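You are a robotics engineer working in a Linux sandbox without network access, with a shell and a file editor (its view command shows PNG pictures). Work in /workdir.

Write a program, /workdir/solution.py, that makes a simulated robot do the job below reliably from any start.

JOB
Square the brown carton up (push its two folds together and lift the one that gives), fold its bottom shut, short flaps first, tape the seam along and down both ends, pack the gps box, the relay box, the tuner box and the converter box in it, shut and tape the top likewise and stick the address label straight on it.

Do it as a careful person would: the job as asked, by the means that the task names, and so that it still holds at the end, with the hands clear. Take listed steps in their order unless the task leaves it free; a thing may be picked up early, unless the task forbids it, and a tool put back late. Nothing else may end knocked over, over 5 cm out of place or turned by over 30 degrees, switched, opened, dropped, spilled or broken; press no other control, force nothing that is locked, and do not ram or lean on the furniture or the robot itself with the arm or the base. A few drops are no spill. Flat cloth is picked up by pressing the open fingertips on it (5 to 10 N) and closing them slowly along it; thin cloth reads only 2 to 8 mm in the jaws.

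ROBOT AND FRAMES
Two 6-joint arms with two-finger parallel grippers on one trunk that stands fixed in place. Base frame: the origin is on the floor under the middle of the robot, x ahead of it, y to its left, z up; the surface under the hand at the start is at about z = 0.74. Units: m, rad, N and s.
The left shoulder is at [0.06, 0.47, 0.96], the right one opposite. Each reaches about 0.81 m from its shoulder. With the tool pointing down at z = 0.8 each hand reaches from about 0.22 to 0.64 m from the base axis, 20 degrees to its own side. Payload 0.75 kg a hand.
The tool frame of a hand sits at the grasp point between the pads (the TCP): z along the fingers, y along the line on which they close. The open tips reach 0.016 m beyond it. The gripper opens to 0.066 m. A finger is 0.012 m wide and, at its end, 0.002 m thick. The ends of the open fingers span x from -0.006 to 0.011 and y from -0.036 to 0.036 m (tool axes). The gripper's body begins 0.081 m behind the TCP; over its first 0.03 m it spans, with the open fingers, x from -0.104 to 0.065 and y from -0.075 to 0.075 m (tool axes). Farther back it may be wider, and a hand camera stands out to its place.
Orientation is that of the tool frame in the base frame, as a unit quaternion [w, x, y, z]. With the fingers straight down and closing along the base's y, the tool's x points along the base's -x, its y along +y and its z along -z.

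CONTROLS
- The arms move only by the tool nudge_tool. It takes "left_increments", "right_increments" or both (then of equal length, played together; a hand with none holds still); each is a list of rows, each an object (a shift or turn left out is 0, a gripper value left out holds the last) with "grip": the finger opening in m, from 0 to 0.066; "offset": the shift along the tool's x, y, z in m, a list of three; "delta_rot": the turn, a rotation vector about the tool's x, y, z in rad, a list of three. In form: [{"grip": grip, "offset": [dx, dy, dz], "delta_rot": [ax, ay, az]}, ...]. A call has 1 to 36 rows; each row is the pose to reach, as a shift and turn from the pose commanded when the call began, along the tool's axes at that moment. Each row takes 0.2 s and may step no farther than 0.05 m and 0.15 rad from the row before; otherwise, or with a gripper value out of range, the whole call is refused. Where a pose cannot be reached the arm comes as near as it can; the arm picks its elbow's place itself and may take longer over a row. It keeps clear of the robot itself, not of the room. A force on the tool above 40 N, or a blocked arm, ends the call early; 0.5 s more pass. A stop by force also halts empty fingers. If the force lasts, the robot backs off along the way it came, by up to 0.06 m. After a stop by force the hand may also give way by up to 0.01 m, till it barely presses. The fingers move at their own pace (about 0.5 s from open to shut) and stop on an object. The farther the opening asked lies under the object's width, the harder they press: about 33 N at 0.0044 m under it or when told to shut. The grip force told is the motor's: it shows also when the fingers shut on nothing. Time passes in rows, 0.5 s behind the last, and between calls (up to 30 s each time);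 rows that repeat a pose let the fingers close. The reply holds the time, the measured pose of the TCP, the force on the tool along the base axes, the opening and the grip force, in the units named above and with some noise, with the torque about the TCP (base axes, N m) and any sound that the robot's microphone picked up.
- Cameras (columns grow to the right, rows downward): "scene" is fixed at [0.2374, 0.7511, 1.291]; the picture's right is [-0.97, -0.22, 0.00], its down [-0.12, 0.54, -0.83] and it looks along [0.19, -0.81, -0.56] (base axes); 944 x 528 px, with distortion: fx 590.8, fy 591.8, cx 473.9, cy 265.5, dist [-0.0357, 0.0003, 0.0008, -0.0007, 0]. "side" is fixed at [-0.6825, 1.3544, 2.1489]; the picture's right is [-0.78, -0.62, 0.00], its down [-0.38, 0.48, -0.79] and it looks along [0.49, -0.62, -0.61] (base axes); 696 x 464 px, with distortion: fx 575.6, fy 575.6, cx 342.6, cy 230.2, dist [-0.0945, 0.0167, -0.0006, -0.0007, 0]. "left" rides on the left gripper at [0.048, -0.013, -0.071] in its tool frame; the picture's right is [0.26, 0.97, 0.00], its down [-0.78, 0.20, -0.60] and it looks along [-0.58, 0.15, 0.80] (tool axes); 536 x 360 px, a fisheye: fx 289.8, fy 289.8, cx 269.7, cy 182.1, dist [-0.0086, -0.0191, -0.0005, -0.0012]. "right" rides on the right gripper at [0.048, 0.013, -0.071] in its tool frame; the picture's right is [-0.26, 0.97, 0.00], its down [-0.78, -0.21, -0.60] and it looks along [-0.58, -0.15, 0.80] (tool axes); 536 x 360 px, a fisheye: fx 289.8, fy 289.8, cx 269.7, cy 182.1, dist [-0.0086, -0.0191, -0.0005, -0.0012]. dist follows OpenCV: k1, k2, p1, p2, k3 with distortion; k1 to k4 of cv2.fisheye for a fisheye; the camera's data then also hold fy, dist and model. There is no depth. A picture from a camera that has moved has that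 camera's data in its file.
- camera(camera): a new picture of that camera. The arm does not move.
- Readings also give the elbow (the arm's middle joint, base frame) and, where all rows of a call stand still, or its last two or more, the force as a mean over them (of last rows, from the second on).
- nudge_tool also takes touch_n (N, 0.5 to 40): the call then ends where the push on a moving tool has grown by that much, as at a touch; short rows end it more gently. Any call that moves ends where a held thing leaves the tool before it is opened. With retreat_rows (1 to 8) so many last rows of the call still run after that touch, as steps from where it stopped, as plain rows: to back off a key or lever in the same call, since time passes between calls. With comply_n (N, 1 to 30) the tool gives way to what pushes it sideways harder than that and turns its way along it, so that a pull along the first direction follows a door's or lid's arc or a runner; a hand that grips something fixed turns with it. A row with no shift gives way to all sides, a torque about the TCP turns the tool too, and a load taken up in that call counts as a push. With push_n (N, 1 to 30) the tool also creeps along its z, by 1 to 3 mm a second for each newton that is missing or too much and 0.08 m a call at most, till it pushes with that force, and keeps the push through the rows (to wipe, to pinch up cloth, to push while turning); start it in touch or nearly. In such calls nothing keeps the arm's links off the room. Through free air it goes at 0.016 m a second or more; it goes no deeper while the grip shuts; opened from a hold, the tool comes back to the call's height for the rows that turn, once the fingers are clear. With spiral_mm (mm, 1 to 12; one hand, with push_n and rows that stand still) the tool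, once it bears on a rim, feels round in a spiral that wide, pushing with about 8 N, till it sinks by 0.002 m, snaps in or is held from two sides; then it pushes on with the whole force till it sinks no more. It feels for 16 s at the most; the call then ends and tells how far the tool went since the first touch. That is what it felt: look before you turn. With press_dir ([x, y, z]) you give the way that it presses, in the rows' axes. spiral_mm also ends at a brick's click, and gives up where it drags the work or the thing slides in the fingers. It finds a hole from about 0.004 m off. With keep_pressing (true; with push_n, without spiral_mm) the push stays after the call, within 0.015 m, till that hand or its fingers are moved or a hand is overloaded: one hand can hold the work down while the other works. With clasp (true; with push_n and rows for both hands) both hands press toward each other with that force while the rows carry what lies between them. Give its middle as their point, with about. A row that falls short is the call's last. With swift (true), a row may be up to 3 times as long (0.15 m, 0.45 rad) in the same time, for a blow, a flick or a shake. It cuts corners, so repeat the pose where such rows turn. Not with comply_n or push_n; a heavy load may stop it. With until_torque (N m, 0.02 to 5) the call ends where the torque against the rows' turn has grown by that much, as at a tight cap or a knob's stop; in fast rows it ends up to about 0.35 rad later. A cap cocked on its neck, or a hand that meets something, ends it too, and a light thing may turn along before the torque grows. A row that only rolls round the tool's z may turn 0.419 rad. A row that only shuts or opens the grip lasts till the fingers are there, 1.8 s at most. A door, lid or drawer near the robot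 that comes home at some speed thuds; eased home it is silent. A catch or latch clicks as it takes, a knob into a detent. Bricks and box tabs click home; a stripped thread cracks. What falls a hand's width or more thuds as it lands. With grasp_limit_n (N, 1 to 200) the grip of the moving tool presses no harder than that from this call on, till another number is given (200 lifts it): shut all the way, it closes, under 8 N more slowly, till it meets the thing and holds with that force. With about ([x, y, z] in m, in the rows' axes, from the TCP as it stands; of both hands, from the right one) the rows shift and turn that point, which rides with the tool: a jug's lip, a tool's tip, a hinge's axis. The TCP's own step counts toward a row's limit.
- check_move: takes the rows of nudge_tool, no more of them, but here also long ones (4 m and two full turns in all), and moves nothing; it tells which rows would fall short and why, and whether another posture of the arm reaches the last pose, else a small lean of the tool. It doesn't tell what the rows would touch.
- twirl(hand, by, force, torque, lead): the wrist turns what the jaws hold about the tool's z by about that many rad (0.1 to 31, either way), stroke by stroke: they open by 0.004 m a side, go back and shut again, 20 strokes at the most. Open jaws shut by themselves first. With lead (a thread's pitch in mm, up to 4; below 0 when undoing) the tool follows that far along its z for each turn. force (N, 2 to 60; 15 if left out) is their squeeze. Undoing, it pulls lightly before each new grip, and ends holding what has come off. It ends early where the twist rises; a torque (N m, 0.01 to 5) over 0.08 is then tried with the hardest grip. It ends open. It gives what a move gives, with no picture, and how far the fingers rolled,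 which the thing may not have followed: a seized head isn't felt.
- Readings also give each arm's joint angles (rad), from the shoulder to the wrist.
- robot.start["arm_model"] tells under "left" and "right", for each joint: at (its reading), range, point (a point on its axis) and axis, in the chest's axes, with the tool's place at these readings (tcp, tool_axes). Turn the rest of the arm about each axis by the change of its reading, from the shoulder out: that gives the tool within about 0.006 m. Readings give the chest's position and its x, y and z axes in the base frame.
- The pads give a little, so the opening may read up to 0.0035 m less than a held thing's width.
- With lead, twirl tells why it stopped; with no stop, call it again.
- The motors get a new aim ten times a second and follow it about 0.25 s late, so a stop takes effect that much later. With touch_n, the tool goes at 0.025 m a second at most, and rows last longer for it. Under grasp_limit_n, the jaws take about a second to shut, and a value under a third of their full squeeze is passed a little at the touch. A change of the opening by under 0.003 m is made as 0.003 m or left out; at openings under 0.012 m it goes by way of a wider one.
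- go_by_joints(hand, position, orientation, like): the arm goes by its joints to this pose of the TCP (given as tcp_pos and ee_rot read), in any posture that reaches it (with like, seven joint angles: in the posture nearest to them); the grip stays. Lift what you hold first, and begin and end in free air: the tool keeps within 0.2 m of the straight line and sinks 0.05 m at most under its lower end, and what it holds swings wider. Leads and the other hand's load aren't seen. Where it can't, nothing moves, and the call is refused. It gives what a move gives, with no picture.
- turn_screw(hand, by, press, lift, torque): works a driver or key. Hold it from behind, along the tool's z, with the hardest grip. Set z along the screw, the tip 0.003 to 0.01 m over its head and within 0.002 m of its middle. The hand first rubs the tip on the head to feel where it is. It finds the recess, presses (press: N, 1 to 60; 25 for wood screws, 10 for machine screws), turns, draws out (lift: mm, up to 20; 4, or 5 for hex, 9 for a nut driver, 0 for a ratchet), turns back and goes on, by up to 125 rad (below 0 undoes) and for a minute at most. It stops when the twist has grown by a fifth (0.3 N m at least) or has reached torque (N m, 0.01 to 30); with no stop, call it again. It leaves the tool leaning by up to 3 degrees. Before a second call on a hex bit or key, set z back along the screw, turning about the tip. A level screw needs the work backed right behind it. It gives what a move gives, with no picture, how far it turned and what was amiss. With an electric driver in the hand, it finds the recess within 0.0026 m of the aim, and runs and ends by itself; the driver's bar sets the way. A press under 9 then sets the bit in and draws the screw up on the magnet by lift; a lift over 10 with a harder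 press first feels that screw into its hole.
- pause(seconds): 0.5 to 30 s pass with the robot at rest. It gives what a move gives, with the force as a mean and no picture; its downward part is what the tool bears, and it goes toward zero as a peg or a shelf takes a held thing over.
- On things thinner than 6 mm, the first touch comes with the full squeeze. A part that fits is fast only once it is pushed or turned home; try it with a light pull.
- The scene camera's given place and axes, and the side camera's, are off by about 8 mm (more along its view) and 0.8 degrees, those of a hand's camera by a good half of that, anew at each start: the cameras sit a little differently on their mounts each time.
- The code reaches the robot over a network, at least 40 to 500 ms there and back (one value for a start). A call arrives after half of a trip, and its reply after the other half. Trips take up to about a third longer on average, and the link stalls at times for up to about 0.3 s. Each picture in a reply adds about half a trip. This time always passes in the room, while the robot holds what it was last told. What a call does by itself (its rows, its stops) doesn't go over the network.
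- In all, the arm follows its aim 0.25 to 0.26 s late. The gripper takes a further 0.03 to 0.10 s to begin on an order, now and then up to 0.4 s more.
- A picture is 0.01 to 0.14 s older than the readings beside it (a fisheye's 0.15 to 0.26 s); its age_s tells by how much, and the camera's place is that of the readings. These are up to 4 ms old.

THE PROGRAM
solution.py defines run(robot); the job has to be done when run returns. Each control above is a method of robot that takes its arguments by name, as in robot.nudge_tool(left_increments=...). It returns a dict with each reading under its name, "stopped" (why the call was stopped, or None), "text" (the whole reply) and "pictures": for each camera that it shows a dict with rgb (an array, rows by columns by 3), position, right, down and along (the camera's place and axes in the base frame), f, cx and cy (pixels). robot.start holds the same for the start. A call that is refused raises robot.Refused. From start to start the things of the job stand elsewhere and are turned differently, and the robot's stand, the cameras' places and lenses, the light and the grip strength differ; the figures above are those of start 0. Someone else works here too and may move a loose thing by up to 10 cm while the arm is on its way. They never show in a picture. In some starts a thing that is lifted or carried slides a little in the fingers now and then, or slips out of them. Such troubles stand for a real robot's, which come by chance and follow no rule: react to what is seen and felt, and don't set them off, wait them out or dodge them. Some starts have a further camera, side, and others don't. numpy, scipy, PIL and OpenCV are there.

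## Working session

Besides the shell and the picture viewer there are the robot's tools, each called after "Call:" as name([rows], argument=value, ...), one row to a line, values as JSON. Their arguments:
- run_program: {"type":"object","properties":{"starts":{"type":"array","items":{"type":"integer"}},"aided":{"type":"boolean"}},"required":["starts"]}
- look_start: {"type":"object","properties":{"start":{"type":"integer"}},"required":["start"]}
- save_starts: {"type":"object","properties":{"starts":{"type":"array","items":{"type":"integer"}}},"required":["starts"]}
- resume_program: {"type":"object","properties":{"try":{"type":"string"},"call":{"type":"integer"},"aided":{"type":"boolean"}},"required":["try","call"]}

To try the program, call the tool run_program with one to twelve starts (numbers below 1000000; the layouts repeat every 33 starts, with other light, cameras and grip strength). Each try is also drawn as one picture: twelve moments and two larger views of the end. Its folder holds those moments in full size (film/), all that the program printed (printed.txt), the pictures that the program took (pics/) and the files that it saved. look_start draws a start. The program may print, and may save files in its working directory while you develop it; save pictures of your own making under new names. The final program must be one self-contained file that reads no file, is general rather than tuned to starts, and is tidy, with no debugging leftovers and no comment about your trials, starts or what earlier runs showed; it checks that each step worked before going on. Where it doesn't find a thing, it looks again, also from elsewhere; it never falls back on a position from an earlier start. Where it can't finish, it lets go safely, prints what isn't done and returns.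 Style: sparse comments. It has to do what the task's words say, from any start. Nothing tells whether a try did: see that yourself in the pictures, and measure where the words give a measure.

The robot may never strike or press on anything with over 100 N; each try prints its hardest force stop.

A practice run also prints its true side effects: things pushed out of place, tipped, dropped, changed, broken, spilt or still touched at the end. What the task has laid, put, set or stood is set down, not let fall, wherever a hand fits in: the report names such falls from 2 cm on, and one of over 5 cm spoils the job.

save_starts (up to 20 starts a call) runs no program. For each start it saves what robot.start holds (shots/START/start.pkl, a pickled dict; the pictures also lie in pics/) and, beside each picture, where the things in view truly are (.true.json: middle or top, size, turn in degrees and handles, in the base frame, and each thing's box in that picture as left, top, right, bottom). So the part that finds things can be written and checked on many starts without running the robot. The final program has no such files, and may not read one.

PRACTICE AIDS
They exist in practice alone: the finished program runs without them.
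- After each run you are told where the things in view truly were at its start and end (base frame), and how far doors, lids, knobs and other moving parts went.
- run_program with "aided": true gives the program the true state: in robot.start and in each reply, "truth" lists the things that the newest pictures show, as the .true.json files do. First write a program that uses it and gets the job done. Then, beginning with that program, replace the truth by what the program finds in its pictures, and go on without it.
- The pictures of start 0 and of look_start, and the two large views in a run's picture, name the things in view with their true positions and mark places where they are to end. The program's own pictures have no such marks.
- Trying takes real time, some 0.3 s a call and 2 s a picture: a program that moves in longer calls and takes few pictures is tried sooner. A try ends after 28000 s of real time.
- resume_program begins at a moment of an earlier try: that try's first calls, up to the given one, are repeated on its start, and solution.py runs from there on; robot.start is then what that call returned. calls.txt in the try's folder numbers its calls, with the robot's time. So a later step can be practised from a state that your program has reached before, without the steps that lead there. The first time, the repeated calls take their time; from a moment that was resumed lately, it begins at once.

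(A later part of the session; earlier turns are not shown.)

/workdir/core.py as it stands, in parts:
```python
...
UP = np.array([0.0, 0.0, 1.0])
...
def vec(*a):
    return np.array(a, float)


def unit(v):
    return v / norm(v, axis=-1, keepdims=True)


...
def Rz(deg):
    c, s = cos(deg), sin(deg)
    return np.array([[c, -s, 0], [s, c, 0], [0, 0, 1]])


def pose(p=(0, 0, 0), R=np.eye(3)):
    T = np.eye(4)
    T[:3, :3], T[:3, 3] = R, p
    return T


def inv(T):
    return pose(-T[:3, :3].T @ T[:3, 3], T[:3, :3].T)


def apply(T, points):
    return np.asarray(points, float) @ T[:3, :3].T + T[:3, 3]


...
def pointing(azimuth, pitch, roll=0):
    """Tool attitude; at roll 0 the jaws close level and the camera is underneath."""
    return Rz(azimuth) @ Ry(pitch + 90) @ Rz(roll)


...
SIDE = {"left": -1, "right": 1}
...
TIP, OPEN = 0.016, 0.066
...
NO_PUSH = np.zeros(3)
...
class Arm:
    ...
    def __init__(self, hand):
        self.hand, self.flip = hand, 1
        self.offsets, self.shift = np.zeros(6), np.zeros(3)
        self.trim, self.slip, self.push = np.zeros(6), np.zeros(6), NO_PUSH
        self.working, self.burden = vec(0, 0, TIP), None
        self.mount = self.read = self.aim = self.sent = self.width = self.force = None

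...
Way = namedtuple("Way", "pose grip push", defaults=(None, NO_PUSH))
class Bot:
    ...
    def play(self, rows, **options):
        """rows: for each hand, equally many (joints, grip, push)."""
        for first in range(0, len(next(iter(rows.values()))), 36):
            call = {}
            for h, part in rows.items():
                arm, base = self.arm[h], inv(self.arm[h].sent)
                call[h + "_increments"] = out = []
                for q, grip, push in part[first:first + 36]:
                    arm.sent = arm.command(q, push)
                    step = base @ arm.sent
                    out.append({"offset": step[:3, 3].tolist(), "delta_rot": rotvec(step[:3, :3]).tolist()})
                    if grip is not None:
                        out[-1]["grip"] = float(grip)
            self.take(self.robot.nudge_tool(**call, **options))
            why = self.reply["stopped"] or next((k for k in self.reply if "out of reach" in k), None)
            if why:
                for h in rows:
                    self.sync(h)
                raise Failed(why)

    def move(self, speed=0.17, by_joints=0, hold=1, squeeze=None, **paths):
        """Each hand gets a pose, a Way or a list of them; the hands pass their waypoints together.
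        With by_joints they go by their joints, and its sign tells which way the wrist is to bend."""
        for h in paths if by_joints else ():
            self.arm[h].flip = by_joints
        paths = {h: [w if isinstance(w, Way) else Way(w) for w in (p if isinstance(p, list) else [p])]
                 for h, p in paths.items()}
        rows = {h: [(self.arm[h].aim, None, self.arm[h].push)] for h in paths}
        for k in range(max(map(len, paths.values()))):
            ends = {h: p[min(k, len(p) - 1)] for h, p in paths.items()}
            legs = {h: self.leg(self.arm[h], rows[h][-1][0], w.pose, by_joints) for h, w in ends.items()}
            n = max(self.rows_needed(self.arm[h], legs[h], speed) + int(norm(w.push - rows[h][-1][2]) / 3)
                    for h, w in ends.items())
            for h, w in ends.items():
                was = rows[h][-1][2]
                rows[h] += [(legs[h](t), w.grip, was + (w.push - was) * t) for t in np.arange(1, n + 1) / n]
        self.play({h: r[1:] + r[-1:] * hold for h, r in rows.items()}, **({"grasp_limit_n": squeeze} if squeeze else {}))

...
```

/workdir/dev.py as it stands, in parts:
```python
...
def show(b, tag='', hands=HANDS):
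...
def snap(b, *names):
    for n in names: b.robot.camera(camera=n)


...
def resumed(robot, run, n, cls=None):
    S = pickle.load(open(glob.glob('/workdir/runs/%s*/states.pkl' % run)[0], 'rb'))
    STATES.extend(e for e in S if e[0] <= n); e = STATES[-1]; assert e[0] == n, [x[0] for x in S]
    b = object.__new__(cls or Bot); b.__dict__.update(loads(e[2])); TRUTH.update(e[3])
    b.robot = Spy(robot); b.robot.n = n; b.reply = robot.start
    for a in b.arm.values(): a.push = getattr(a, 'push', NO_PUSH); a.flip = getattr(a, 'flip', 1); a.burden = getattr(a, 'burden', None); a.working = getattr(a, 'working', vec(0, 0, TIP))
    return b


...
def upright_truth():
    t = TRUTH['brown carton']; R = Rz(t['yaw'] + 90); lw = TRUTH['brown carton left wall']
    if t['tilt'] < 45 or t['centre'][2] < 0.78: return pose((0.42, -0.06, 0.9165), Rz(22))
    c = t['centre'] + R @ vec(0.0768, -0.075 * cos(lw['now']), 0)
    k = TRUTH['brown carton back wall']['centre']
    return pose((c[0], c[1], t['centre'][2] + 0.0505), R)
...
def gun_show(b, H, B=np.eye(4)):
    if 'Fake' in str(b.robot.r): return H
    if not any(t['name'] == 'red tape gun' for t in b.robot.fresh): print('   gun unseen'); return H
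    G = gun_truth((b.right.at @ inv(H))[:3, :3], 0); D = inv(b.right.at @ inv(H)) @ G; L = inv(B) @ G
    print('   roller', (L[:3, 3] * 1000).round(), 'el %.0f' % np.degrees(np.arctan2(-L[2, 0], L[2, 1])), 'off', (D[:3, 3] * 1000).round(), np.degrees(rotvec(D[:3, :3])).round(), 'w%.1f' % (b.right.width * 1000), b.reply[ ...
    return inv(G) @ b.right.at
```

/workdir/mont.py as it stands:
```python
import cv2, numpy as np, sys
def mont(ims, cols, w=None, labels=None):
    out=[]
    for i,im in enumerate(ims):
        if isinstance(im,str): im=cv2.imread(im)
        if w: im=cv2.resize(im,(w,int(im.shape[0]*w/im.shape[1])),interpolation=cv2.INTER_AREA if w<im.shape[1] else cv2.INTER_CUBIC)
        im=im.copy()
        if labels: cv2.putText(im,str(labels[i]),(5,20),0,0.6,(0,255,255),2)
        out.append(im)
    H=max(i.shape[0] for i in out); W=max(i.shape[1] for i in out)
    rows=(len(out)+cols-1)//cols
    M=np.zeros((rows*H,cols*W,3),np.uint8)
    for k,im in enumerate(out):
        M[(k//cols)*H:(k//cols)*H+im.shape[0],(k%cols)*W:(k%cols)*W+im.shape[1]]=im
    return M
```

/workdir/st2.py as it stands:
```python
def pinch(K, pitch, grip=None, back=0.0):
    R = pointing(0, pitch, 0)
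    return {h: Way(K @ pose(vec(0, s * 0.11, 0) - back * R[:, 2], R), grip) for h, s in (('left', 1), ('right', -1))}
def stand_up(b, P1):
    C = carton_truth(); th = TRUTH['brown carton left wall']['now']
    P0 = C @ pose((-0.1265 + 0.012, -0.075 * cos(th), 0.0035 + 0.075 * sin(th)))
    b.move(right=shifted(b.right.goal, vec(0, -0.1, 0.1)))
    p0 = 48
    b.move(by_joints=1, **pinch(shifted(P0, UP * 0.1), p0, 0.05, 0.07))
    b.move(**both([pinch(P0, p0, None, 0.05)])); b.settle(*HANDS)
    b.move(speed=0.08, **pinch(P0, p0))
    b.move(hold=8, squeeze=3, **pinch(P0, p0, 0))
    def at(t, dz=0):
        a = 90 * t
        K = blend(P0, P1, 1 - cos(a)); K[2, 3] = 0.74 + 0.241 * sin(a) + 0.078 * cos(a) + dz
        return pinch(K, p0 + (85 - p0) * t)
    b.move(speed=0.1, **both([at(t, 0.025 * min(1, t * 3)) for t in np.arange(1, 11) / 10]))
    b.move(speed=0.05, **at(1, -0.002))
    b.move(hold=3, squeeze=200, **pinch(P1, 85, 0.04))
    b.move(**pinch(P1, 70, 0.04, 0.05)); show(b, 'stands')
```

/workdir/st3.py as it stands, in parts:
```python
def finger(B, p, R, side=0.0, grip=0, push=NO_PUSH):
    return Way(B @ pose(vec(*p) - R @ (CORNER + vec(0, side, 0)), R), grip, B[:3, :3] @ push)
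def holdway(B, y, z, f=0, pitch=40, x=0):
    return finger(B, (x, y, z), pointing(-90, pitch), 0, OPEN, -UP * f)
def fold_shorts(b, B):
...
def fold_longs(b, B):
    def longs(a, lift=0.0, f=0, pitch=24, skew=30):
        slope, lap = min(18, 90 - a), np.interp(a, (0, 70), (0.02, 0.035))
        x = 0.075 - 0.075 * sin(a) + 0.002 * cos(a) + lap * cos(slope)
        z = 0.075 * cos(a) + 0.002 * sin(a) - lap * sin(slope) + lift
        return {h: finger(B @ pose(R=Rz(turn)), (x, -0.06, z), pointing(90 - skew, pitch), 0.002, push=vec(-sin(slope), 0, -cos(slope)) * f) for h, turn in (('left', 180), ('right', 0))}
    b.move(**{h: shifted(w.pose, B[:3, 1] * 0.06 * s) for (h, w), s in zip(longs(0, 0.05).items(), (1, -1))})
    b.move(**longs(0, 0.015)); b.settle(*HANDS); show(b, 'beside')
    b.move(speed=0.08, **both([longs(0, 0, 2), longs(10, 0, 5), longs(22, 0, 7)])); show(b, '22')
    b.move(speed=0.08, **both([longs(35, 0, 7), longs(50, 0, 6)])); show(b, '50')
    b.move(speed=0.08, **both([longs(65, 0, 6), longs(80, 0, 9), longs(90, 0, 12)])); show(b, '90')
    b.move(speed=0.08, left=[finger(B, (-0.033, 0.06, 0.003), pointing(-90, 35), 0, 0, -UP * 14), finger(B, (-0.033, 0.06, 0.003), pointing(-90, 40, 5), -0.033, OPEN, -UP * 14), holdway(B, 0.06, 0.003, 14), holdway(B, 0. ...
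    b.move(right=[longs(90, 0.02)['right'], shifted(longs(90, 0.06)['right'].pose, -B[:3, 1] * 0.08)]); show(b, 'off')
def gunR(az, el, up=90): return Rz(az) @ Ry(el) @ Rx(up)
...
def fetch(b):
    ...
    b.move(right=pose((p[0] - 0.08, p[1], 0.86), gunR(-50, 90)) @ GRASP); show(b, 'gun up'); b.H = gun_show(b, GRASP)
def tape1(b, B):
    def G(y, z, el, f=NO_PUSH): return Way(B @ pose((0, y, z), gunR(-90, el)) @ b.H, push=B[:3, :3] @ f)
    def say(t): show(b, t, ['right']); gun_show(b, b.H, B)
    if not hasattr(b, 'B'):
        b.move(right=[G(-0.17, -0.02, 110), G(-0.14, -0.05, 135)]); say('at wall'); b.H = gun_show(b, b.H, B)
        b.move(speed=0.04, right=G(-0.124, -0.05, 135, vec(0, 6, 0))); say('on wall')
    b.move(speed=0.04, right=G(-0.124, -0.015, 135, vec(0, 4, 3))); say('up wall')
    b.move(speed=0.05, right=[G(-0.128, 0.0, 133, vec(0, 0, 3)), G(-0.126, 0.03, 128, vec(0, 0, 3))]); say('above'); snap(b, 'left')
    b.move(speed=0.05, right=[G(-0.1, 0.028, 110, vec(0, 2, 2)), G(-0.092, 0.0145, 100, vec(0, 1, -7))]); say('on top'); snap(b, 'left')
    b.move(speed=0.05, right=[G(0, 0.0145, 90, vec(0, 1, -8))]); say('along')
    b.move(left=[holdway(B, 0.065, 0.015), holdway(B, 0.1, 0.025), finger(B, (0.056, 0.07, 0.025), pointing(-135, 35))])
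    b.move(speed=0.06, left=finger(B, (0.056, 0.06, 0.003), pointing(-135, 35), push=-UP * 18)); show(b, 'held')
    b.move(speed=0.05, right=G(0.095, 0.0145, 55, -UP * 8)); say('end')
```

View /workdir/start0/pics/000_scene.png

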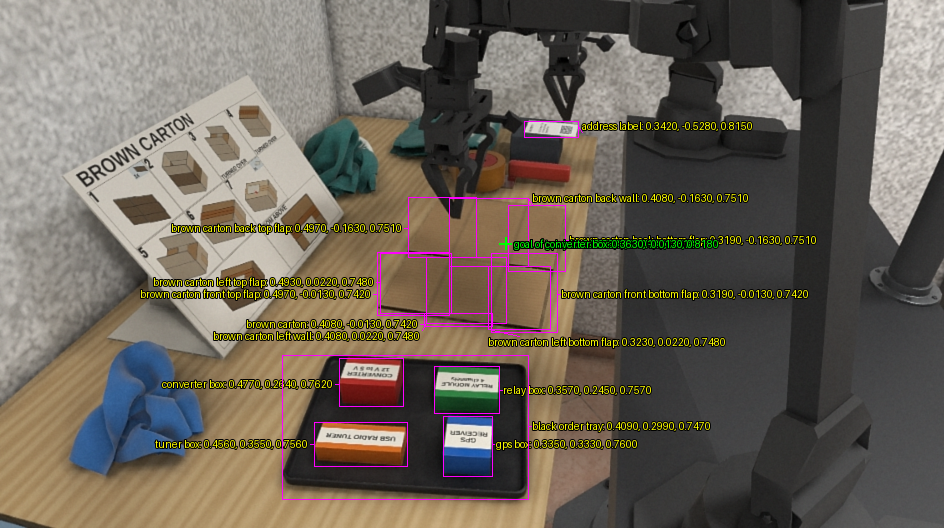

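```bash
cd /workdir; ls runs/074_start34 runs/074_start34/pics runs/074_start34/film; cat runs/074_start34/printed.txt; cat lp.py; cat fv.py; cat cam.py; cat lay.py
```

```text
runs/074_start34:
calls.txt
film
film.png
pics
printed.txt
solution.py
states.pkl

runs/074_start34/film:
00_79s.png
01_89s.png
02_94s.png
03_114s.png
04_120s.png
05_130s.png
06_137s.png
07_146s.png
08_155s.png
09_177s.png
10_177s.png
11_177s.png

runs/074_start34/pics:
094_left.json
094_left.png
096_left.json
096_left.png
103_scene.json
103_scene.png
EXTRA rip
up wall [66 t155] r-1,-2,0 F2,-3,-8 | kbf=90 fbf=90 ftf=-8 lbf=91 lw=88 rbf=93 373,-67,866 y-69 t91
   roller [  10. -125.  -22.] el 133 off [ 4. 13. -8.] [-0.  3.  4.] w22.2 [-0.63, -0.33, 0.01]
above [67 t158] r-1,0,-2 F2,0,-7 |
   roller [  10. -128.   27.] el 127 off [ 3. 12. -9.] [-0.  3.  4.] w22.2 [-0.16, 0.0, 0.06]
EXTRA rip
on top [69 t162] r0,0,2 F-2,-4,3 |
   roller [  6. -88.  13.] el 101 off [ 1.  0. -7.] [-0.  2.  0.] w21.6 [0.31, 0.24, 0.07]
EXTRA rip, rip, rip
along [71 t165] r-1,-1,1 F-1,-5,5 |
   roller [ 2.  5. 13.] el 91 off [ 0. -3. -2.] [-0.  1. -0.] w21.6 [0.12, 0.17, 0.14]
EXTRA rip
held [73 t172] l-1,0,0 F0,0,20 r2,-4,1 F1,-1,4 | ktf=1 rbf=92 377,-43,866 y-78 t90
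EXTRA rip
end [74 t177] r-3,0,5 F-1,-7,3 | ktf=0 376,-43,866 y-78 t90
   roller [-6. 89. 15.] el 53 off [-2.  5.  7.] [ 0. -1.  2.] w21.9 [-0.51, -0.3, 0.12]
# last N pictures of the newest (or given) run -> v/a.png :  lp.py N cols zoom [filter] [run]
import cv2,glob,sys,numpy as np
n,c,z=int(sys.argv[1]),int(sys.argv[2]),float(sys.argv[3]); fl=sys.argv[4] if len(sys.argv)>4 else ''
r=sorted(glob.glob('runs/%s*'%(sys.argv[5] if len(sys.argv)>5 else '')))[-1]
fs=[f for f in sorted(glob.glob(r+'/pics/*.png')) if fl in f.split('/')[-1]][-n:]; print(r,[f.split('/')[-1] for f in fs])
ims=[cv2.resize(cv2.imread(f),(int(536*z),int(360*z)),interpolation=cv2.INTER_AREA if z<1 else cv2.INTER_CUBIC) for f in fs]
while len(ims)%c: ims.append(ims[0]*0)
cv2.imwrite('v/a.png',np.vstack([np.hstack(ims[i:i+c]) for i in range(0,len(ims),c)]))
import sys,glob,cv2
from mont import *
# fv.py run idx,idx.. cols x0 y0 x1 y1 zoom
run=sorted(glob.glob('runs/%s*'%sys.argv[1]))[-1]; f=sorted(glob.glob(run+'/film/*.png'))
f=[f[int(i)] for i in sys.argv[2].split(',')]; c=int(sys.argv[3]); x0,y0,x1,y1=map(int,sys.argv[4:8]); z=float(sys.argv[8])
print(cv2.imread(f[0]).shape)
cv2.imwrite('v/a.png',mont([cv2.resize((255*(cv2.imread(x)[y0:y1,x0:x1]/255.)**0.7).astype('uint8'),None,fx=z,fy=z,interpolation=cv2.INTER_CUBIC) for x in f],c,None,[x.split('/')[-1][:-4] for x in f]))
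import json
from kin import *
class Cam:
    def __init__(s,d,img=None):
        s.p=np.array(d['position'],float); M=np.column_stack([d['right'],d['down'],d['along']]); U,_,V=np.linalg.svd(M); s.R=U@V
        s.f=np.array([d['f'],d.get('fy',d['f'])]); s.c=np.array([d['cx'],d['cy']]); s.k=np.array(d['dist'],float); s.fish=d['model']=='fisheye'; s.img=img
    def proj(s,P):
        X=(np.asarray(P,float)-s.p)@s.R; r=np.hypot(X[...,0],X[...,1])+1e-12; k=s.k
        if s.fish:
            t=np.arctan2(r,X[...,2]); t=np.minimum(t,1.35); t2=t*t; u=X[...,:2]*(t*(1+t2*(k[0]+t2*(k[1]+t2*(k[2]+t2*k[3]))))/r)[...,None]
        else:
            x,y=X[...,0]/X[...,2],X[...,1]/X[...,2]; r2=x*x+y*y; g=1+r2*(k[0]+r2*(k[1]+r2*k[4]))
            u=np.stack([x*g+2*k[2]*x*y+k[3]*(r2+2*x*x),y*g+k[2]*(r2+2*y*y)+2*k[3]*x*y],-1)
        return u*s.f+s.c
    def ray(s,uv):
        u=(np.asarray(uv,float)-s.c)/s.f; k=s.k
        if s.fish:
            r=np.hypot(u[...,0],u[...,1])+1e-12; t=r.copy()
            for _ in range(10): t2=t*t; t=r/(1+t2*(k[0]+t2*(k[1]+t2*(k[2]+t2*k[3]))))
            d=np.concatenate([u*(np.sin(t)/r)[...,None],np.cos(t)[...,None]],-1)
        else:
            x=u.copy()
            for _ in range(8):
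                r2=(x*x).sum(-1); a,b=x[...,0],x[...,1]
                x=(u-np.stack([2*k[2]*a*b+k[3]*(r2+2*a*a),k[2]*(r2+2*b*b)+2*k[3]*a*b],-1))/(1+r2*(k[0]+r2*(k[1]+r2*k[4])))[...,None]
            d=np.concatenate([x,np.ones(x.shape[:-1]+(1,))],-1); d/=np.linalg.norm(d,axis=-1,keepdims=True)
        return d@s.R.T
    def at_z(s,uv,z):
        d=s.ray(uv); return s.p+d*((z-s.p[2])/d[...,2])[...,None]
    def rect(s,o,u,v,w,h,res):
        i,j=np.meshgrid(np.arange(int(w/res)),np.arange(int(h/res)))
        P=np.asarray(o)+i[...,None]*res*np.asarray(u,float)+j[...,None]*res*np.asarray(v,float)
        m=s.proj(P).astype(np.float32); return cv2.remap(s.img,m[...,0],m[...,1],cv2.INTER_CUBIC)
def load(f):
    f=f.replace('.png',''); return Cam(json.load(open(f+'.json')),cv2.imread(f+'.png'))
import json,glob
from kin import *
def things(s):
    T={}
    for f in glob.glob('shots/%d/pics/*.true.json'%s):
        for t in json.load(open(f))['things']: T[t['name']]=t
    return T
if __name__=='__main__':
  for s in range(33):
    T=things(s); o='%2d '%s
    for n in ['brown carton','red tape gun','label feeder','black order tray','carton leaflet']:
        t=T.get(n); o+=' | '+('%.3f %.3f %4.0f'%(t['centre'][0],t['centre'][1],t['yaw']) if t else '-')
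    print(o)
  print(list(things(0)))
  for n in ['red tape gun','label feeder','carton leaflet']: print(things(0)[n])
```

```bash
cd /workdir; cat > e7.py <<'EOF'
@safe
def run(robot):
    b = resumed(robot, '074', 74); B = b.B = upright_truth()
    def G(y, z, el, f=NO_PUSH): return Way(B @ pose((0, y, z), gunR(-90, el)) @ b.H, push=B[:3, :3] @ f)
    def say(t): show(b, t, ['right']); gun_show(b, b.H, B)
    snap(b, 'left'); say('now')
    b.move(speed=0.05, right=G(0.098, 0.0145, 55, -UP * 8)); say('end')
    b.move(speed=0.05, right=[G(0.1, 0.025, 55, vec(0, 1, 0)), G(0.135, 0.022, 52, vec(0, 3, 0)), G(0.135, -0.015, 48, vec(0, 0, -3))]); say('over'); snap(b, 'scene')
    b.move(speed=0.04, right=G(0.125, -0.02, 47, vec(0, -5, -2))); say('on wall')
    b.move(speed=0.04, right=G(0.125, -0.05, 47, vec(0, -5, -3))); say('down'); snap(b, 'scene')
    b.move(speed=0.04, right=G(0.128, -0.055, 62, vec(0, -3, -3))); say('tilt'); snap(b, 'scene')
    b.move(speed=0.04, right=G(0.133, -0.06, 75, vec(0, -3, -3))); say('tilt2'); snap(b, 'scene')
EOF
./mk st1.py st2.py st3.py e7.py; python3 dry.py 074 74
```

```text
now [75 t0] r-3,0,5 F-1,-7,3 | kbf=90 fbf=90 ftf=-8 lbf=91 lw=88 rbf=92 376,-43,866 y-78 t90
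['381,run', '556,run', '259,move', '269,leg', '171,need'] <run_path>.Failed: the right hand cannot reach [0.418 0.15  1.109]
```

```bash
cd /workdir; python3 - <<'EOF'
import re
s=open('core.py').read()
s=s.replace("""        self.working, self.burden = vec(0, 0, TIP), None
""","""        self.working, self.burden, self.grip = vec(0, 0, TIP), None, OPEN
""")
s=s.replace("""                    if grip is not None:
                        out[-1]["grip"] = float(grip)
""","""                    if grip is not None:
                        out[-1]["grip"] = arm.grip = float(grip)
""")
s=s.replace("""rows = {h: [(self.arm[h].aim, None, self.arm[h].push)] for h in paths}""","""rows = {h: [(self.arm[h].aim, self.arm[h].grip, self.arm[h].push)] for h in paths}""")
s=s.replace("""                was = rows[h][-1][2]
                rows[h] += [(legs[h](t), w.grip, was + (w.push - was) * t) for t in np.arange(1, n + 1) / n]
""","""                _, grip, push = rows[h][-1]
                wider = 0 if w.grip is None else w.grip - grip
                rows[h] += [(legs[h](t), grip + wider * t, push + (w.push - push) * t) for t in np.arange(1, n + 1) / n]
""")
s=s.replace('''out[-1]["grip"] = arm.grip = float(grip)''','''out[-1]["grip"] = arm.grip = float(np.clip(grip, 0, OPEN))''')
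s=s.replace("if grip is not None:\n                        out","if grip is not None and grip != arm.grip:\n                        out")
open('core.py','w').write(s)
s=open('dev.py').read()
s=s.replace("a.burden = getattr(a, 'burden', None);","a.burden = getattr(a, 'burden', None); a.grip = getattr(a, 'grip', 0 if a.width < 0.03 else OPEN);")
open('dev.py','w').write(s)

s=open('st3.py').read()
s=s.replace("""def holdway(B, y, z, f=0, pitch=40, x=0):
    return finger(B, (x, y, z), pointing(-90, pitch), 0, OPEN, -UP * f)""","""SPAN = 0.046
def holdway(B, y, z, f=0, pitch=40, x=0):
    return finger(B, (x, y, z), pointing(-90, pitch), 0, SPAN, -UP * f)""")
a=s.index("    b.move(speed=0.08, left=[finger(B, (-0.033"); e=s.index("\n",a)
s=s[:a]+"""    near = (-SPAN / 2 - 0.002, 0.06, 0.003)
    b.move(speed=0.08, left=[finger(B, near, pointing(-90, 35), 0, 0, -UP * 11), finger(B, near, pointing(-90, 38, 12), 0, 0, -UP * 11)])
    b.move(speed=0.02, left=finger(B, near, pointing(-90, 38, 12), -SPAN / 2 - 0.002, SPAN, -UP * 11)); show(b, 'open')
    b.move(speed=0.05, left=[holdway(B, 0.06, 0.003, 12), holdway(B, 0.06, 0.003, 18)]); show(b, 'both')"""+s[e:]
a=s.index("def tape1")
s=s[:a]+'''def tape1(b, B):
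    def G(y, z, el, f=NO_PUSH): return Way(B @ pose((0, y, z), gunR(-90, el)) @ b.H, push=B[:3, :3] @ f)
    def say(t): show(b, t, ['right']); gun_show(b, b.H, B)
    b.move(right=[G(-0.17, -0.02, 110), G(-0.14, -0.05, 130)]); show(b, 'at wall'); b.H = gun_show(b, b.H, B)
    b.move(speed=0.04, right=G(-0.124, -0.05, 130, vec(0, 6, 0))); say('on wall')
    b.move(speed=0.04, right=G(-0.124, -0.015, 130, vec(0, 4, 3))); say('up wall')
    b.move(speed=0.05, right=[G(-0.128, 0.0, 130, vec(0, 0, 3)), G(-0.126, 0.03, 125, vec(0, 0, 3)), G(-0.1, 0.028, 110, vec(0, 2, 2)), G(-0.092, 0.0145, 100, vec(0, 1, -7))]); say('on top')
    b.move(speed=0.05, right=[G(0, 0.0145, 90, vec(0, 1, -8)), G(0, 0.0145, 90, vec(0, -1, -10))]); say('along'); snap(b, 'left')
    b.move(speed=0.05, left=[holdway(B, 0.06, 0.004), holdway(B, 0.06, 0.025)]); show(b, 'left up')
    b.move(left=[holdway(B, 0.08, 0.03), finger(B, (0.056, 0.07, 0.025), pointing(-135, 35))])
    b.move(speed=0.06, left=finger(B, (0.056, 0.06, 0.003), pointing(-135, 35), push=-UP * 14)); show(b, 'held')
    b.move(speed=0.05, right=G(0.095, 0.0145, 55, -UP * 7)); say('end')
def tape2(b, B):
    def G(y, z, el, f=NO_PUSH): return Way(B @ pose((0, y, z), gunR(-90, el)) @ b.H, push=B[:3, :3] @ f)
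    def say(t): show(b, t, ['right']); gun_show(b, b.H, B)
    b.move(speed=0.05, right=[G(0.1, 0.025, 55, vec(0, 1, 0)), G(0.135, 0.022, 50, vec(0, 3, 0)), G(0.135, -0.015, 42, vec(0, 0, -3))]); say('over'); snap(b, 'scene')
    b.move(speed=0.04, right=G(0.125, -0.02, 40, vec(0, -5, -2))); say('on wall')
    b.move(speed=0.04, right=G(0.125, -0.05, 40, vec(0, -5, -3))); say('down'); snap(b, 'scene')
    b.move(speed=0.04, right=G(0.128, -0.055, 62, vec(0, -3, -3))); say('tilt'); snap(b, 'scene')
    b.move(speed=0.04, right=G(0.133, -0.06, 75, vec(0, -3, -3))); say('tilt2'); snap(b, 'scene')
'''
open('st3.py','w').write(s)
EOF
cat > e7.py <<'EOF'
@safe
def run(robot):
    b = resumed(robot, '044', 29)
    P1 = pose((0.42, -0.06, 0.74), Rz(28))
    stand_up(b, P1)
    B = lambda: pose((0.42, -0.06, 0.9165), Rz(28)) if 'Fake' in str(b.robot.r) else upright_truth()
    fold_shorts(b, B()); fold_longs(b, B()); fetch(b); b.B = B(); tape1(b, b.B); tape2(b, b.B)
EOF
./mk st1.py st2.py st3.py e7.py; python3 dry.py 044 29 | cut -c1-100 | grep -v '\[[0-9]* t' ; cat runs/072_start34/solution.py | tail -12
```

```text
    b.move(speed=0.06, left=finger(B, (0.056, 0.06, 0.003), pointing(-135, 35), push=-UP * 18)); show(b, 'held')
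    b.move(speed=0.05, right=G(0.095, 0.0145, 55, -UP * 8)); say('end')
@safe
def run(robot):
    b = resumed(robot, '044', 29)
    stand_up(b, pose((0.415, -0.062, 0.74 + 0.253 - 0.012), Rz(20)))
    B = upright_truth() if 'Fake' not in str(robot) else pose((0.42, -0.06, 0.9165), Rz(22))
    fold_shorts(b, B)
    B = upright_truth() if 'Fake' not in str(robot) else B
    fold_longs(b, B); fetch(b)
    B = upright_truth() if 'Fake' not in str(robot) else B
    b.B = B; tape1(b, B); snap(b, 'scene')
```

```bash
cd /workdir; sed -i 's/P1 = pose((0.42, -0.06, 0.74), Rz(28))/P1 = pose((0.418, -0.062, 0.981), Rz(28))/' e7.py; ./mk st1.py st2.py st3.py e7.py; python3 dry.py 044 29 | cut -c1-150 | tail -4
```

```text
on wall [79 t125] r-23,12,-2 F0,0,0 |
down [80 t127] r-24,11,9 F0,0,0 |
tilt [82 t130] r-13,8,-2 F0,0,0 |
tilt2 [84 t132] r-12,9,-2 F0,0,0 |
```

Call:
resume_program(try="044_start34", call=29, aided=true)

```text
start 34: the program ran to its end; ended at 202 s after 56 calls; force stops 0; side effects: pc carton back bottom is still touched; pc gun is still touched; picture: runs/075_start34/film.png
truly, at the start (base frame, m): brown carton middle [0.462, 0.041, 0.742], turned -86.0 degrees; gps box middle [0.508, 0.296, 0.76], turned 106.0 degrees; brown carton inside top [0.418, 0.038, 0.818], turned -86.0 degrees; relay box middle [0.475, 0.381, 0.757], turned 106.0 degrees; tuner box middle [0.39, 0.26, 0.756], turned 106.0 degrees; converter box middle [0.358, 0.347, 0.762], turned 106.0 degrees; address label middle [0.334, -0.519, 0.815], turned -104.0 degrees; brown carton back bottom flap middle [0.385, -0.115, 0.751], turned to 0.0 degrees (shut 90.0, open 0.0); brown carton front bottom flap middle [0.373, 0.034, 0.742], turned to 0.0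 degrees (shut 90.0, open 0.0); brown carton left bottom flap middle [0.375, 0.07, 0.748], turned to 0.0 degrees (shut 90.0, open 0.0); brown carton right bottom flap middle [0.392, -0.15, 0.744], turned to -0.0 degrees (shut 90.0, open 0.0); black order tray middle [0.43, 0.321, 0.747], turned 106.0 degrees; brown carton back wall middle [0.474, -0.108, 0.751], turned to 178.0 degrees (shut 90.0, open 0.0); brown carton left wall middle [0.459, 0.076, 0.748], turned to 2.0 degrees (shut 90.0, open 0.0); brown carton left top flap middle [0.544, 0.083, 0.748], turned to 0.0 degrees (shut 90.0, open 0.0); brown carton back top flap middle [0.562, -0.101, 0.751], turned to 0.0 degrees (shut 90.0, open 0.0)
truly, at the end (base frame, m): brown carton middle [0.371, -0.081, 0.866], turned -58.0 degrees; gps box middle [0.508, 0.296, 0.76], turned 106.0 degrees; brown carton inside top [0.436, -0.041, 0.911], turned -58.0 degrees; relay box middle [0.475, 0.381, 0.757], turned 106.0 degrees; tuner box middle [0.39, 0.26, 0.756], turned 106.0 degrees; converter box middle [0.358, 0.347, 0.762], turned 106.0 degrees; address label middle [0.334, -0.519, 0.815], turned -104.0 degrees; brown carton left bottom flap middle [0.398, 0.018, 0.912], turned to 91.3 degrees (shut 90.0, open 0.0); brown carton back bottom flap middle [0.473, -0.026, 0.917], turned to 90.3 degrees (shut 90.0, open 0.0); red tape gun middle [0.353, 0.073, 1.009], turned -59.0 degrees; brown carton back wall middle [0.505, -0.006, 0.866], turned to 92.6 degrees (shut 90.0, open 0.0); brown carton left wall middle [0.38, 0.052, 0.866], turned to 87.4 degrees (shut 90.0, open 0.0); brown carton front bottom flap middle [0.403, -0.061, 0.917], turned to 90.3 degrees (shut 90.0, open 0.0); brown carton right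 bottom flap middle [0.478, -0.106, 0.913], turned to 90.3 degrees (shut 90.0, open 0.0); brown carton left top flap middle [0.38, 0.052, 0.781], turned to 0.0 degrees (shut 90.0, open 0.0); brown carton back top flap middle [0.504, -0.007, 0.778], turned to 1.7 degrees (shut 90.0, open 0.0)
truly, parts that move: brown carton back bottom flap turns from 90 (shut) to 0 (open) degrees: 0 at the start, -1.5 to 90.3 on the way, 90.3 at the end; brown carton front bottom flap turns from 90 (shut) to 0 (open) degrees: 0 at the start, -2.3 to 90.4 on the way, 90.3 at the end; brown carton left bottom flap turns from 90 (shut) to 0 (open) degrees: 0 at the start, 0 to 150.7 on the way, 91.3 at the end; brown carton right bottom flap turns from 90 (shut) to 0 (open) degrees: -0 at the start, -0.2 to 146.7 on the way, 90.3 at the end; brown carton back wall turns from 90 (shut) to 0 (open) degrees: 178 at the start, 88.8 to 178 on the way, 92.6 at the end; brown carton left wall turns from 90 (shut) to 0 (open) degrees: 2 at the start, 2 to 91.2 on the way, 87.4 at the end; brown carton left top flap turns from 90 (shut) to 0 (open) degrees: 0 at the start, 0 to 0 on the way, 0 at the end; brown carton back top flap turns from 90 (shut) to 0 (open) degrees: 0 at the start, -0.7 to 2.2 on the way, 1.7 at the end
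8] l2,-2,5 F3,-6,2 r10,-9,7 F-5,10,0 | kbf=-2 fbf=-2 lbf=150 lw=85 rbf=147 365,-78,867 y-60 t90
shorts off [46 t116] l2,0,6 F0,0,-2 r1,2,8 F1,0,-2 | fbf=-1 lbf=91 lw=87 rbf=89 366,-82,866 y-59 t90
beside [50 t122] l-1,0,1 F-1,2,0 r1,0,4 F3,1,-1 | kbf=-1 ktf=-1 ftf=2 lw=88 365,-82,866 y-59 t90
22 [51 t123] l1,1,-7 F-4,2,13 r-1,0,-6 F8,4,5 | kbf=15 fbf=15
50 [52 t125] l-12,-6,-3 F2,1,8 r-2,0,-18 F2,2,11 | kbf=33 fbf=52 ftf=3 364,-83,866 y-59 t90
90 [53 t127] l1,0,0 F-1,-1,15 r-1,3,1 F2,0,9 | kbf=90 fbf=90 lw=87 rbf=90 371,-81,866 y-59 t90
open [55 t133] l5,2,2 F-4,2,13 r-1,3,2 F1,0,10 |
both [56 t135] l2,0,1 F-1,2,20 r-1,3,2 F0,0,9 |
off [57 t138] l2,0,1 F-1,3,20 r-3,4,-7 F-3,0,-2 | ftf=2
gripped [64 t153] l0,0,1 F0,1,20 r0,2,0 F-1,-2,5 |
gun up [66 t160] l0,0,1 F-1,1,20 r-1,2,3 F2,0,-7 |
   roller [ 499. -356.  855.] el 90 off [  1.   0. -13.] [-1.  3. -0.] w21.9 [0.13, 0.0, 0.04]
at wall [67 t163] l0,0,1 F0,0,19 r-1,1,0 F0,0,-2 |
   roller [  -2. -141.  -50.] el 130 off [ 1. -2.  2.] [ 0. -0. -0.] w21.9 [-0.11, 0.06, -0.06]
on wall [68 t164] r1,-1,2 F6,-4,-5 |
   roller [   5. -126.  -56.] el 129 off [ 1.  9. -6.] [-0.  2.  2.] w21.9 [-0.62, -0.43, 0.07]
EXTRA rip
up wall [69 t166] r-1,-3,3 F2,-3,-8 | 371,-81,866 y-58 t90
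   roller [  11. -125.  -23.] el 128 off [  2.  11. -10.] [-1.  3.  3.] w22.2 [-0.62, -0.37, -0.06]
EXTRA rip
on top [70 t172] r0,-1,0 F4,0,2 |
   roller [ 10. -87.  15.] el 101 off [  0.  -1. -11.] [-1.  4. -0.] w21.6 [0.32, 0.03, -0.02]
EXTRA rip, rip
along [71 t175] r-3,3,1 F-1,-2,8 |
   roller [ 8. -3. 14.] el 90 off [-0. -2. -6.] [-0.  2. -0.] w21.6 [0.38, 0.38, 0.01]
left up [73 t178] l1,-1,5 F0,1,-3 r-4,2,1 F0,-2,7 |
held [75 t184] l1,2,0 F-2,1,17 r-4,2,1 F0,0,5 | ktf=2
EXTRA rip, rip, rip
end [76 t190] r-3,0,5 F-1,-6,2 |
   roller [-2. 90. 15.] el 53 off [-2.  5.  4.] [ 0. -0.  2.] w21.9 [-0.4, -0.24, 0.1]
over [77 t194] r0,0,11 F-1,-8,-4 |
   roller [ -5. 143. -29.] el 44 off [-2.  2.  2.] [-0.  0.  1.] w21.6 [0.29, 0.22, 0.1]
on wall [79 t195] r-8,2,12 F0,7,-4 |
   roller [ -4. 127. -36.] el 42 off [-3. -5.  4.] [ 0. -0. -1.] w21.9 [0.74, 0.44, 0.01]
down [80 t197] r-8,4,10 F-2,3,-2 |
   roller [ -3. 128. -67.] el 44 off [ -4. -11.   3.] [-0.  0. -3.] w22.2 [0.64, 0.43, -0.01]
tilt [82 t200] r13,-8,11 F-2,12,-2 |
   roller [-14. 148. -67.] el 64 off [-2. -9.  5.] [ 0. -1. -3.] w22.2 [0.54, 0.32, -0.24]
tilt2 [84 t202] r20,-12,-4 F-3,12,4 |
   roller [-15. 162. -56.] el 77 off [-3. -9.  6.] [ 0. -1. -2.] w22.2 [0.6, 0.33, -0.19]
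```

```bash
cd /workdir; python3 - <<'EOF'
import cv2,glob,numpy as np
fs=sorted(glob.glob('runs/075*/pics/*scene.png')); print(fs)
ims=[cv2.resize((255*(cv2.imread(f)[60:330,380:680]/255.)**0.7).astype('uint8'),None,fx=2,fy=2,interpolation=cv2.INTER_CUBIC) for f in fs[-4:]]
cv2.imwrite('v/a.png',np.vstack([np.hstack(ims[:2]),np.hstack(ims[2:])]))
EOF
```

```text
['runs/075_start34/pics/105_scene.png', 'runs/075_start34/pics/108_scene.png', 'runs/075_start34/pics/110_scene.png', 'runs/075_start34/pics/112_scene.png']
```

View /workdir/v/a.png

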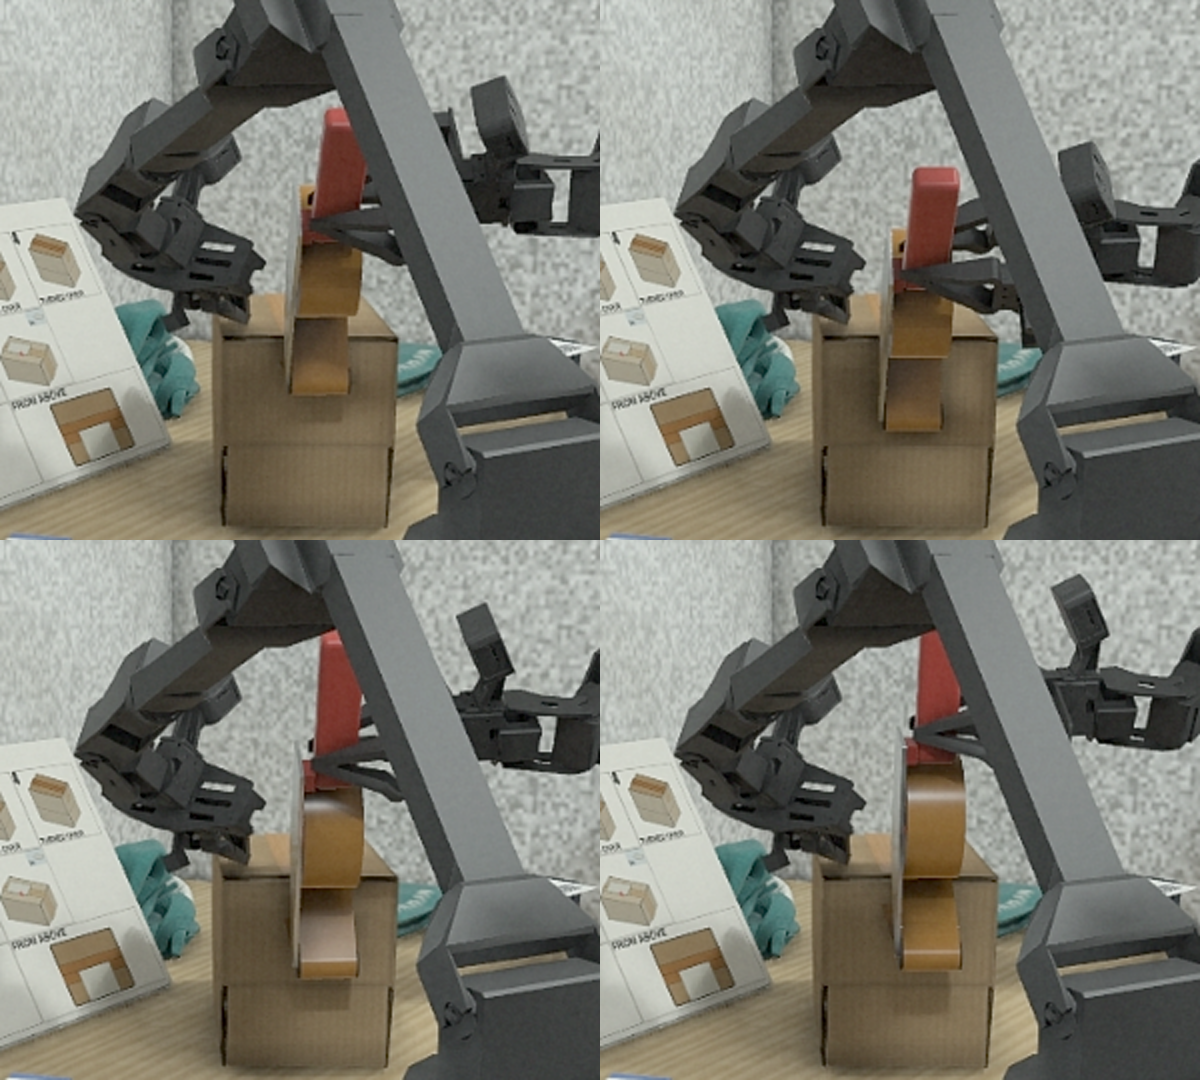

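```bash
cd /workdir; cat > e7.py <<'EOF'
@safe
def run(robot):
    b = resumed(robot, '075', 80); B = b.B
    def G(y, z, el, f=NO_PUSH, x=0): return Way(B @ pose((x, y, z), gunR(-90, el)) @ b.H, push=B[:3, :3] @ f)
    def say(t): show(b, t, ['right']); gun_show(b, b.H, B)
    b.move(speed=0.04, right=G(0.16, -0.06, 50, vec(0, 2, 0))); say('away'); snap(b, 'scene')
    b.move(speed=0.04, right=G(0.16, -0.06, 50, vec(-2, 2, 0), -0.05)); say('aside'); snap(b, 'scene')
    b.move(left=[finger(B, (0.056, 0.07, 0.04), pointing(-135, 35)), finger(B, (0.11, 0.17, 0.05), pointing(-135, 35))]); snap(b, 'left', 'scene')
EOF
./mk st1.py st2.py st3.py e7.py; python3 dry.py 075 80 | cut -c1-150 | tail -4
```

```text
away [81 t2] r12,-6,-6 F0,0,0 | kbf=90 ktf=2 fbf=90 ftf=2 lbf=91 lw=87 rbf=90 371,-81,866 y-58 t90
aside [83 t4] r15,-3,-11 F0,0,0 |
```

Call:
resume_program(try="075_start34", call=80, aided=false)

```text
start 34: the program ran to its end; ended at 202 s after 4 calls; force stops 0; side effects: pc carton back bottom is still touched; pc gun is still touched; picture: runs/076_start34/film.png
truly, at the start (base frame, m): brown carton middle [0.462, 0.041, 0.742], turned -86.0 degrees; gps box middle [0.508, 0.296, 0.76], turned 106.0 degrees; brown carton inside top [0.418, 0.038, 0.818], turned -86.0 degrees; relay box middle [0.475, 0.381, 0.757], turned 106.0 degrees; tuner box middle [0.39, 0.26, 0.756], turned 106.0 degrees; converter box middle [0.358, 0.347, 0.762], turned 106.0 degrees; address label middle [0.334, -0.519, 0.815], turned -104.0 degrees; brown carton back bottom flap middle [0.385, -0.115, 0.751], turned to 0.0 degrees (shut 90.0, open 0.0); brown carton front bottom flap middle [0.373, 0.034, 0.742], turned to 0.0 degrees (shut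 90.0, open 0.0); brown carton left bottom flap middle [0.375, 0.07, 0.748], turned to 0.0 degrees (shut 90.0, open 0.0); brown carton right bottom flap middle [0.392, -0.15, 0.744], turned to -0.0 degrees (shut 90.0, open 0.0); black order tray middle [0.43, 0.321, 0.747], turned 106.0 degrees; brown carton back wall middle [0.474, -0.108, 0.751], turned to 178.0 degrees (shut 90.0, open 0.0); brown carton left wall middle [0.459, 0.076, 0.748], turned to 2.0 degrees (shut 90.0, open 0.0); brown carton left top flap middle [0.544, 0.083, 0.748], turned to 0.0 degrees (shut 90.0, open 0.0); brown carton back top flap middle [0.562, -0.101, 0.751], turned to 0.0 degrees (shut 90.0, open 0.0)
truly, at the end (base frame, m): gps box middle [0.508, 0.296, 0.76], turned 106.0 degrees; brown carton inside top [0.436, -0.041, 0.911], turned -58.0 degrees; relay box middle [0.475, 0.381, 0.757], turned 106.0 degrees; tuner box middle [0.39, 0.26, 0.756], turned 106.0 degrees; converter box middle [0.358, 0.347, 0.762], turned 106.0 degrees; address label middle [0.334, -0.519, 0.815], turned -104.0 degrees; brown carton left bottom flap middle [0.398, 0.019, 0.912], turned to 91.3 degrees (shut 90.0, open 0.0); brown carton back bottom flap middle [0.473, -0.026, 0.917], turned to 90.3 degrees (shut 90.0, open 0.0); red tape gun middle [0.272, 0.119, 0.92], turned -64.0 degrees; brown carton back wall middle [0.505, -0.006, 0.866], turned to 92.6 degrees (shut 90.0, open 0.0); brown carton left wall middle [0.38, 0.052, 0.866], turned to 87.4 degrees (shut 90.0, open 0.0); brown carton front bottom flap middle [0.403, -0.061, 0.917], turned to 90.3 degrees (shut 90.0, open 0.0); brown carton right bottom flap middle [0.478, -0.106, 0.913], turned to 90.0 degrees (shut 90.0, open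 0.0); brown carton left top flap middle [0.38, 0.052, 0.782], turned to 0.0 degrees (shut 90.0, open 0.0); brown carton back top flap middle [0.504, -0.007, 0.778], turned to 1.8 degrees (shut 90.0, open 0.0); brown carton right wall middle [0.496, -0.139, 0.866], turned to 87.4 degrees (shut 90.0, open 0.0)
truly, parts that move: brown carton back bottom flap turns from 90 (shut) to 0 (open) degrees: 0 at the start, -1.5 to 90.3 on the way, 90.3 at the end; brown carton front bottom flap turns from 90 (shut) to 0 (open) degrees: 0 at the start, -2.3 to 90.4 on the way, 90.3 at the end; brown carton left bottom flap turns from 90 (shut) to 0 (open) degrees: 0 at the start, 0 to 150.7 on the way, 91.3 at the end; brown carton right bottom flap turns from 90 (shut) to 0 (open) degrees: -0 at the start, -0.2 to 146.7 on the way, 90 at the end; brown carton back wall turns from 90 (shut) to 0 (open) degrees: 178 at the start, 88.8 to 178 on the way, 92.6 at the end; brown carton left wall turns from 90 (shut) to 0 (open) degrees: 2 at the start, 2 to 91.2 on the way, 87.4 at the end; brown carton left top flap turns from 90 (shut) to 0 (open) degrees: 0 at the start, 0 to 0 on the way, 0 at the end; brown carton back top flap turns from 90 (shut) to 0 (open) degrees: 0 at the start, -0.7 to 2.2 on the way, 1.8 at the end
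EXTRA snap
away [81 t199] r14,-6,3 F0,-1,-3 |
   gun unseen
EXTRA the arm was blocked; the commanded pose is now the measured one
['382,run', '568,run', '266,move', '247,play'] <run_path>.Failed: stopped in row 8 (right hand): the arm was blocked; the commanded pose is now the measured one
```

```bash
cd /workdir; python3 - <<'EOF'
import cv2,glob,numpy as np
fs=sorted(glob.glob('runs/076*/pics/*scene.png'))+sorted(glob.glob('runs/076*/film/*.png'))[-2:]; print(fs)
a=cv2.imread(fs[0]); a=cv2.resize((255*(a[60:330,380:680]/255.)**0.7).astype('uint8'),None,fx=2,fy=2,interpolation=cv2.INTER_CUBIC)
c=cv2.imread(fs[-1]); print(c.shape); c=cv2.resize(c,(int(c.shape[1]*540/c.shape[0]),540))
cv2.imwrite('v/a.png',np.hstack([a,c]))
EOF
ls runs/076*/film
```

```text
['runs/076_start34/pics/110_scene.png', 'runs/076_start34/film/10_194s.png', 'runs/076_start34/film/11_202s.png']
(400, 640, 3)
00_51s.png
01_66s.png
02_72s.png
03_82s.png
04_98s.png
05_119s.png
06_127s.png
07_142s.png
08_158s.png
09_182s.png
10_194s.png
11_202s.png
```

View /workdir/v/a.png

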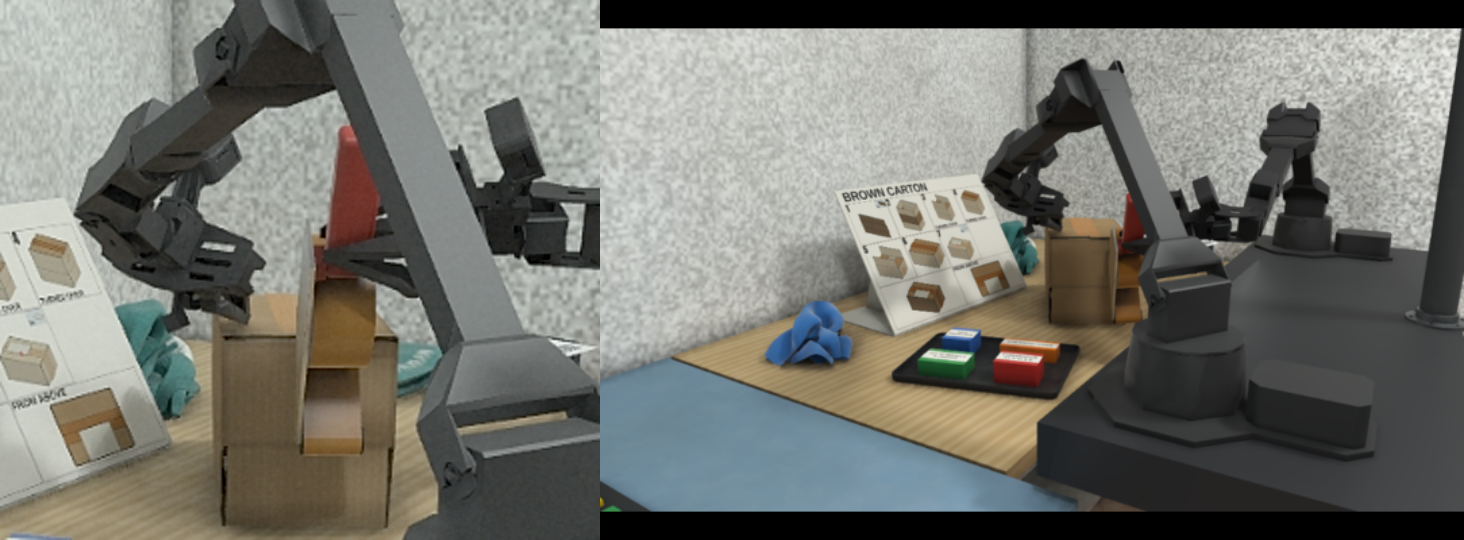

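```bash
cd /workdir; cat > e7.py <<'EOF'
def lookat(arm, eye, target, roll=0):
    d = unit(vec(*target) - vec(*eye)); s = -SIDE[arm.hand]
    M = np.column_stack([[0.26 * s, 0.97, 0], [-0.78, 0.2 * s, -0.6], [-0.58, 0.15 * s, 0.8]]); U, _, V = np.linalg.svd(M); M = U @ V
    r = unit(np.cross(d, UP)); C = np.column_stack([r, np.cross(d, r), d]) @ Rz(roll)
    return pose(eye, C) @ inv(pose((0.048, -0.013 * s, -0.071), M))
@safe
def run(robot):
    b = resumed(robot, '076', 81); B = b.B
    def G(y, z, el, f=NO_PUSH, x=0): return Way(B @ pose((x, y, z), gunR(-90, el)) @ b.H, push=B[:3, :3] @ f)
    b.move(speed=0.08, right=[G(0.14, 0.04, 55), G(0.0, 0.06, 80), G(-0.2, 0.06, 90)]); show(b, 'up')
    b.move(left=[finger(B, (0.056, 0.07, 0.04), pointing(-135, 35)), finger(B, (0.0, 0.17, 0.08), pointing(-90, 35))]); show(b, 'off'); snap(b, 'scene')
    b.move(left=lookat(b.left, apply(B, (0, 0.24, 0.08)), apply(B, (0, 0.11, -0.02)), 180)); snap(b, 'left'); show(b, 'seen')
    b.move(right=G(-0.2, -0.05, 90, x=0.06)); snap(b, 'right'); show(b, 'seen')
EOF
./mk st1.py st2.py st3.py e7.py; python3 dry.py 076 81 | cut -c1-150 | tail -4
```

```text
up [83 t10] l0,3,0 F0,0,0 r-2,0,-7 F0,0,0 | kbf=90 ktf=2 fbf=90 ftf=2 lbf=91 lw=87 rbf=90 371,-81,866 y-58 t90
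off [84 t14] l3,-2,0 F0,0,0 r-2,0,-7 F0,0,0 |
seen [87 t17] l3,2,3 F0,0,0 r-2,0,-7 F0,0,0 |
seen [89 t19] l3,2,3 F0,0,0 r-2,-2,-7 F0,0,0 |
```

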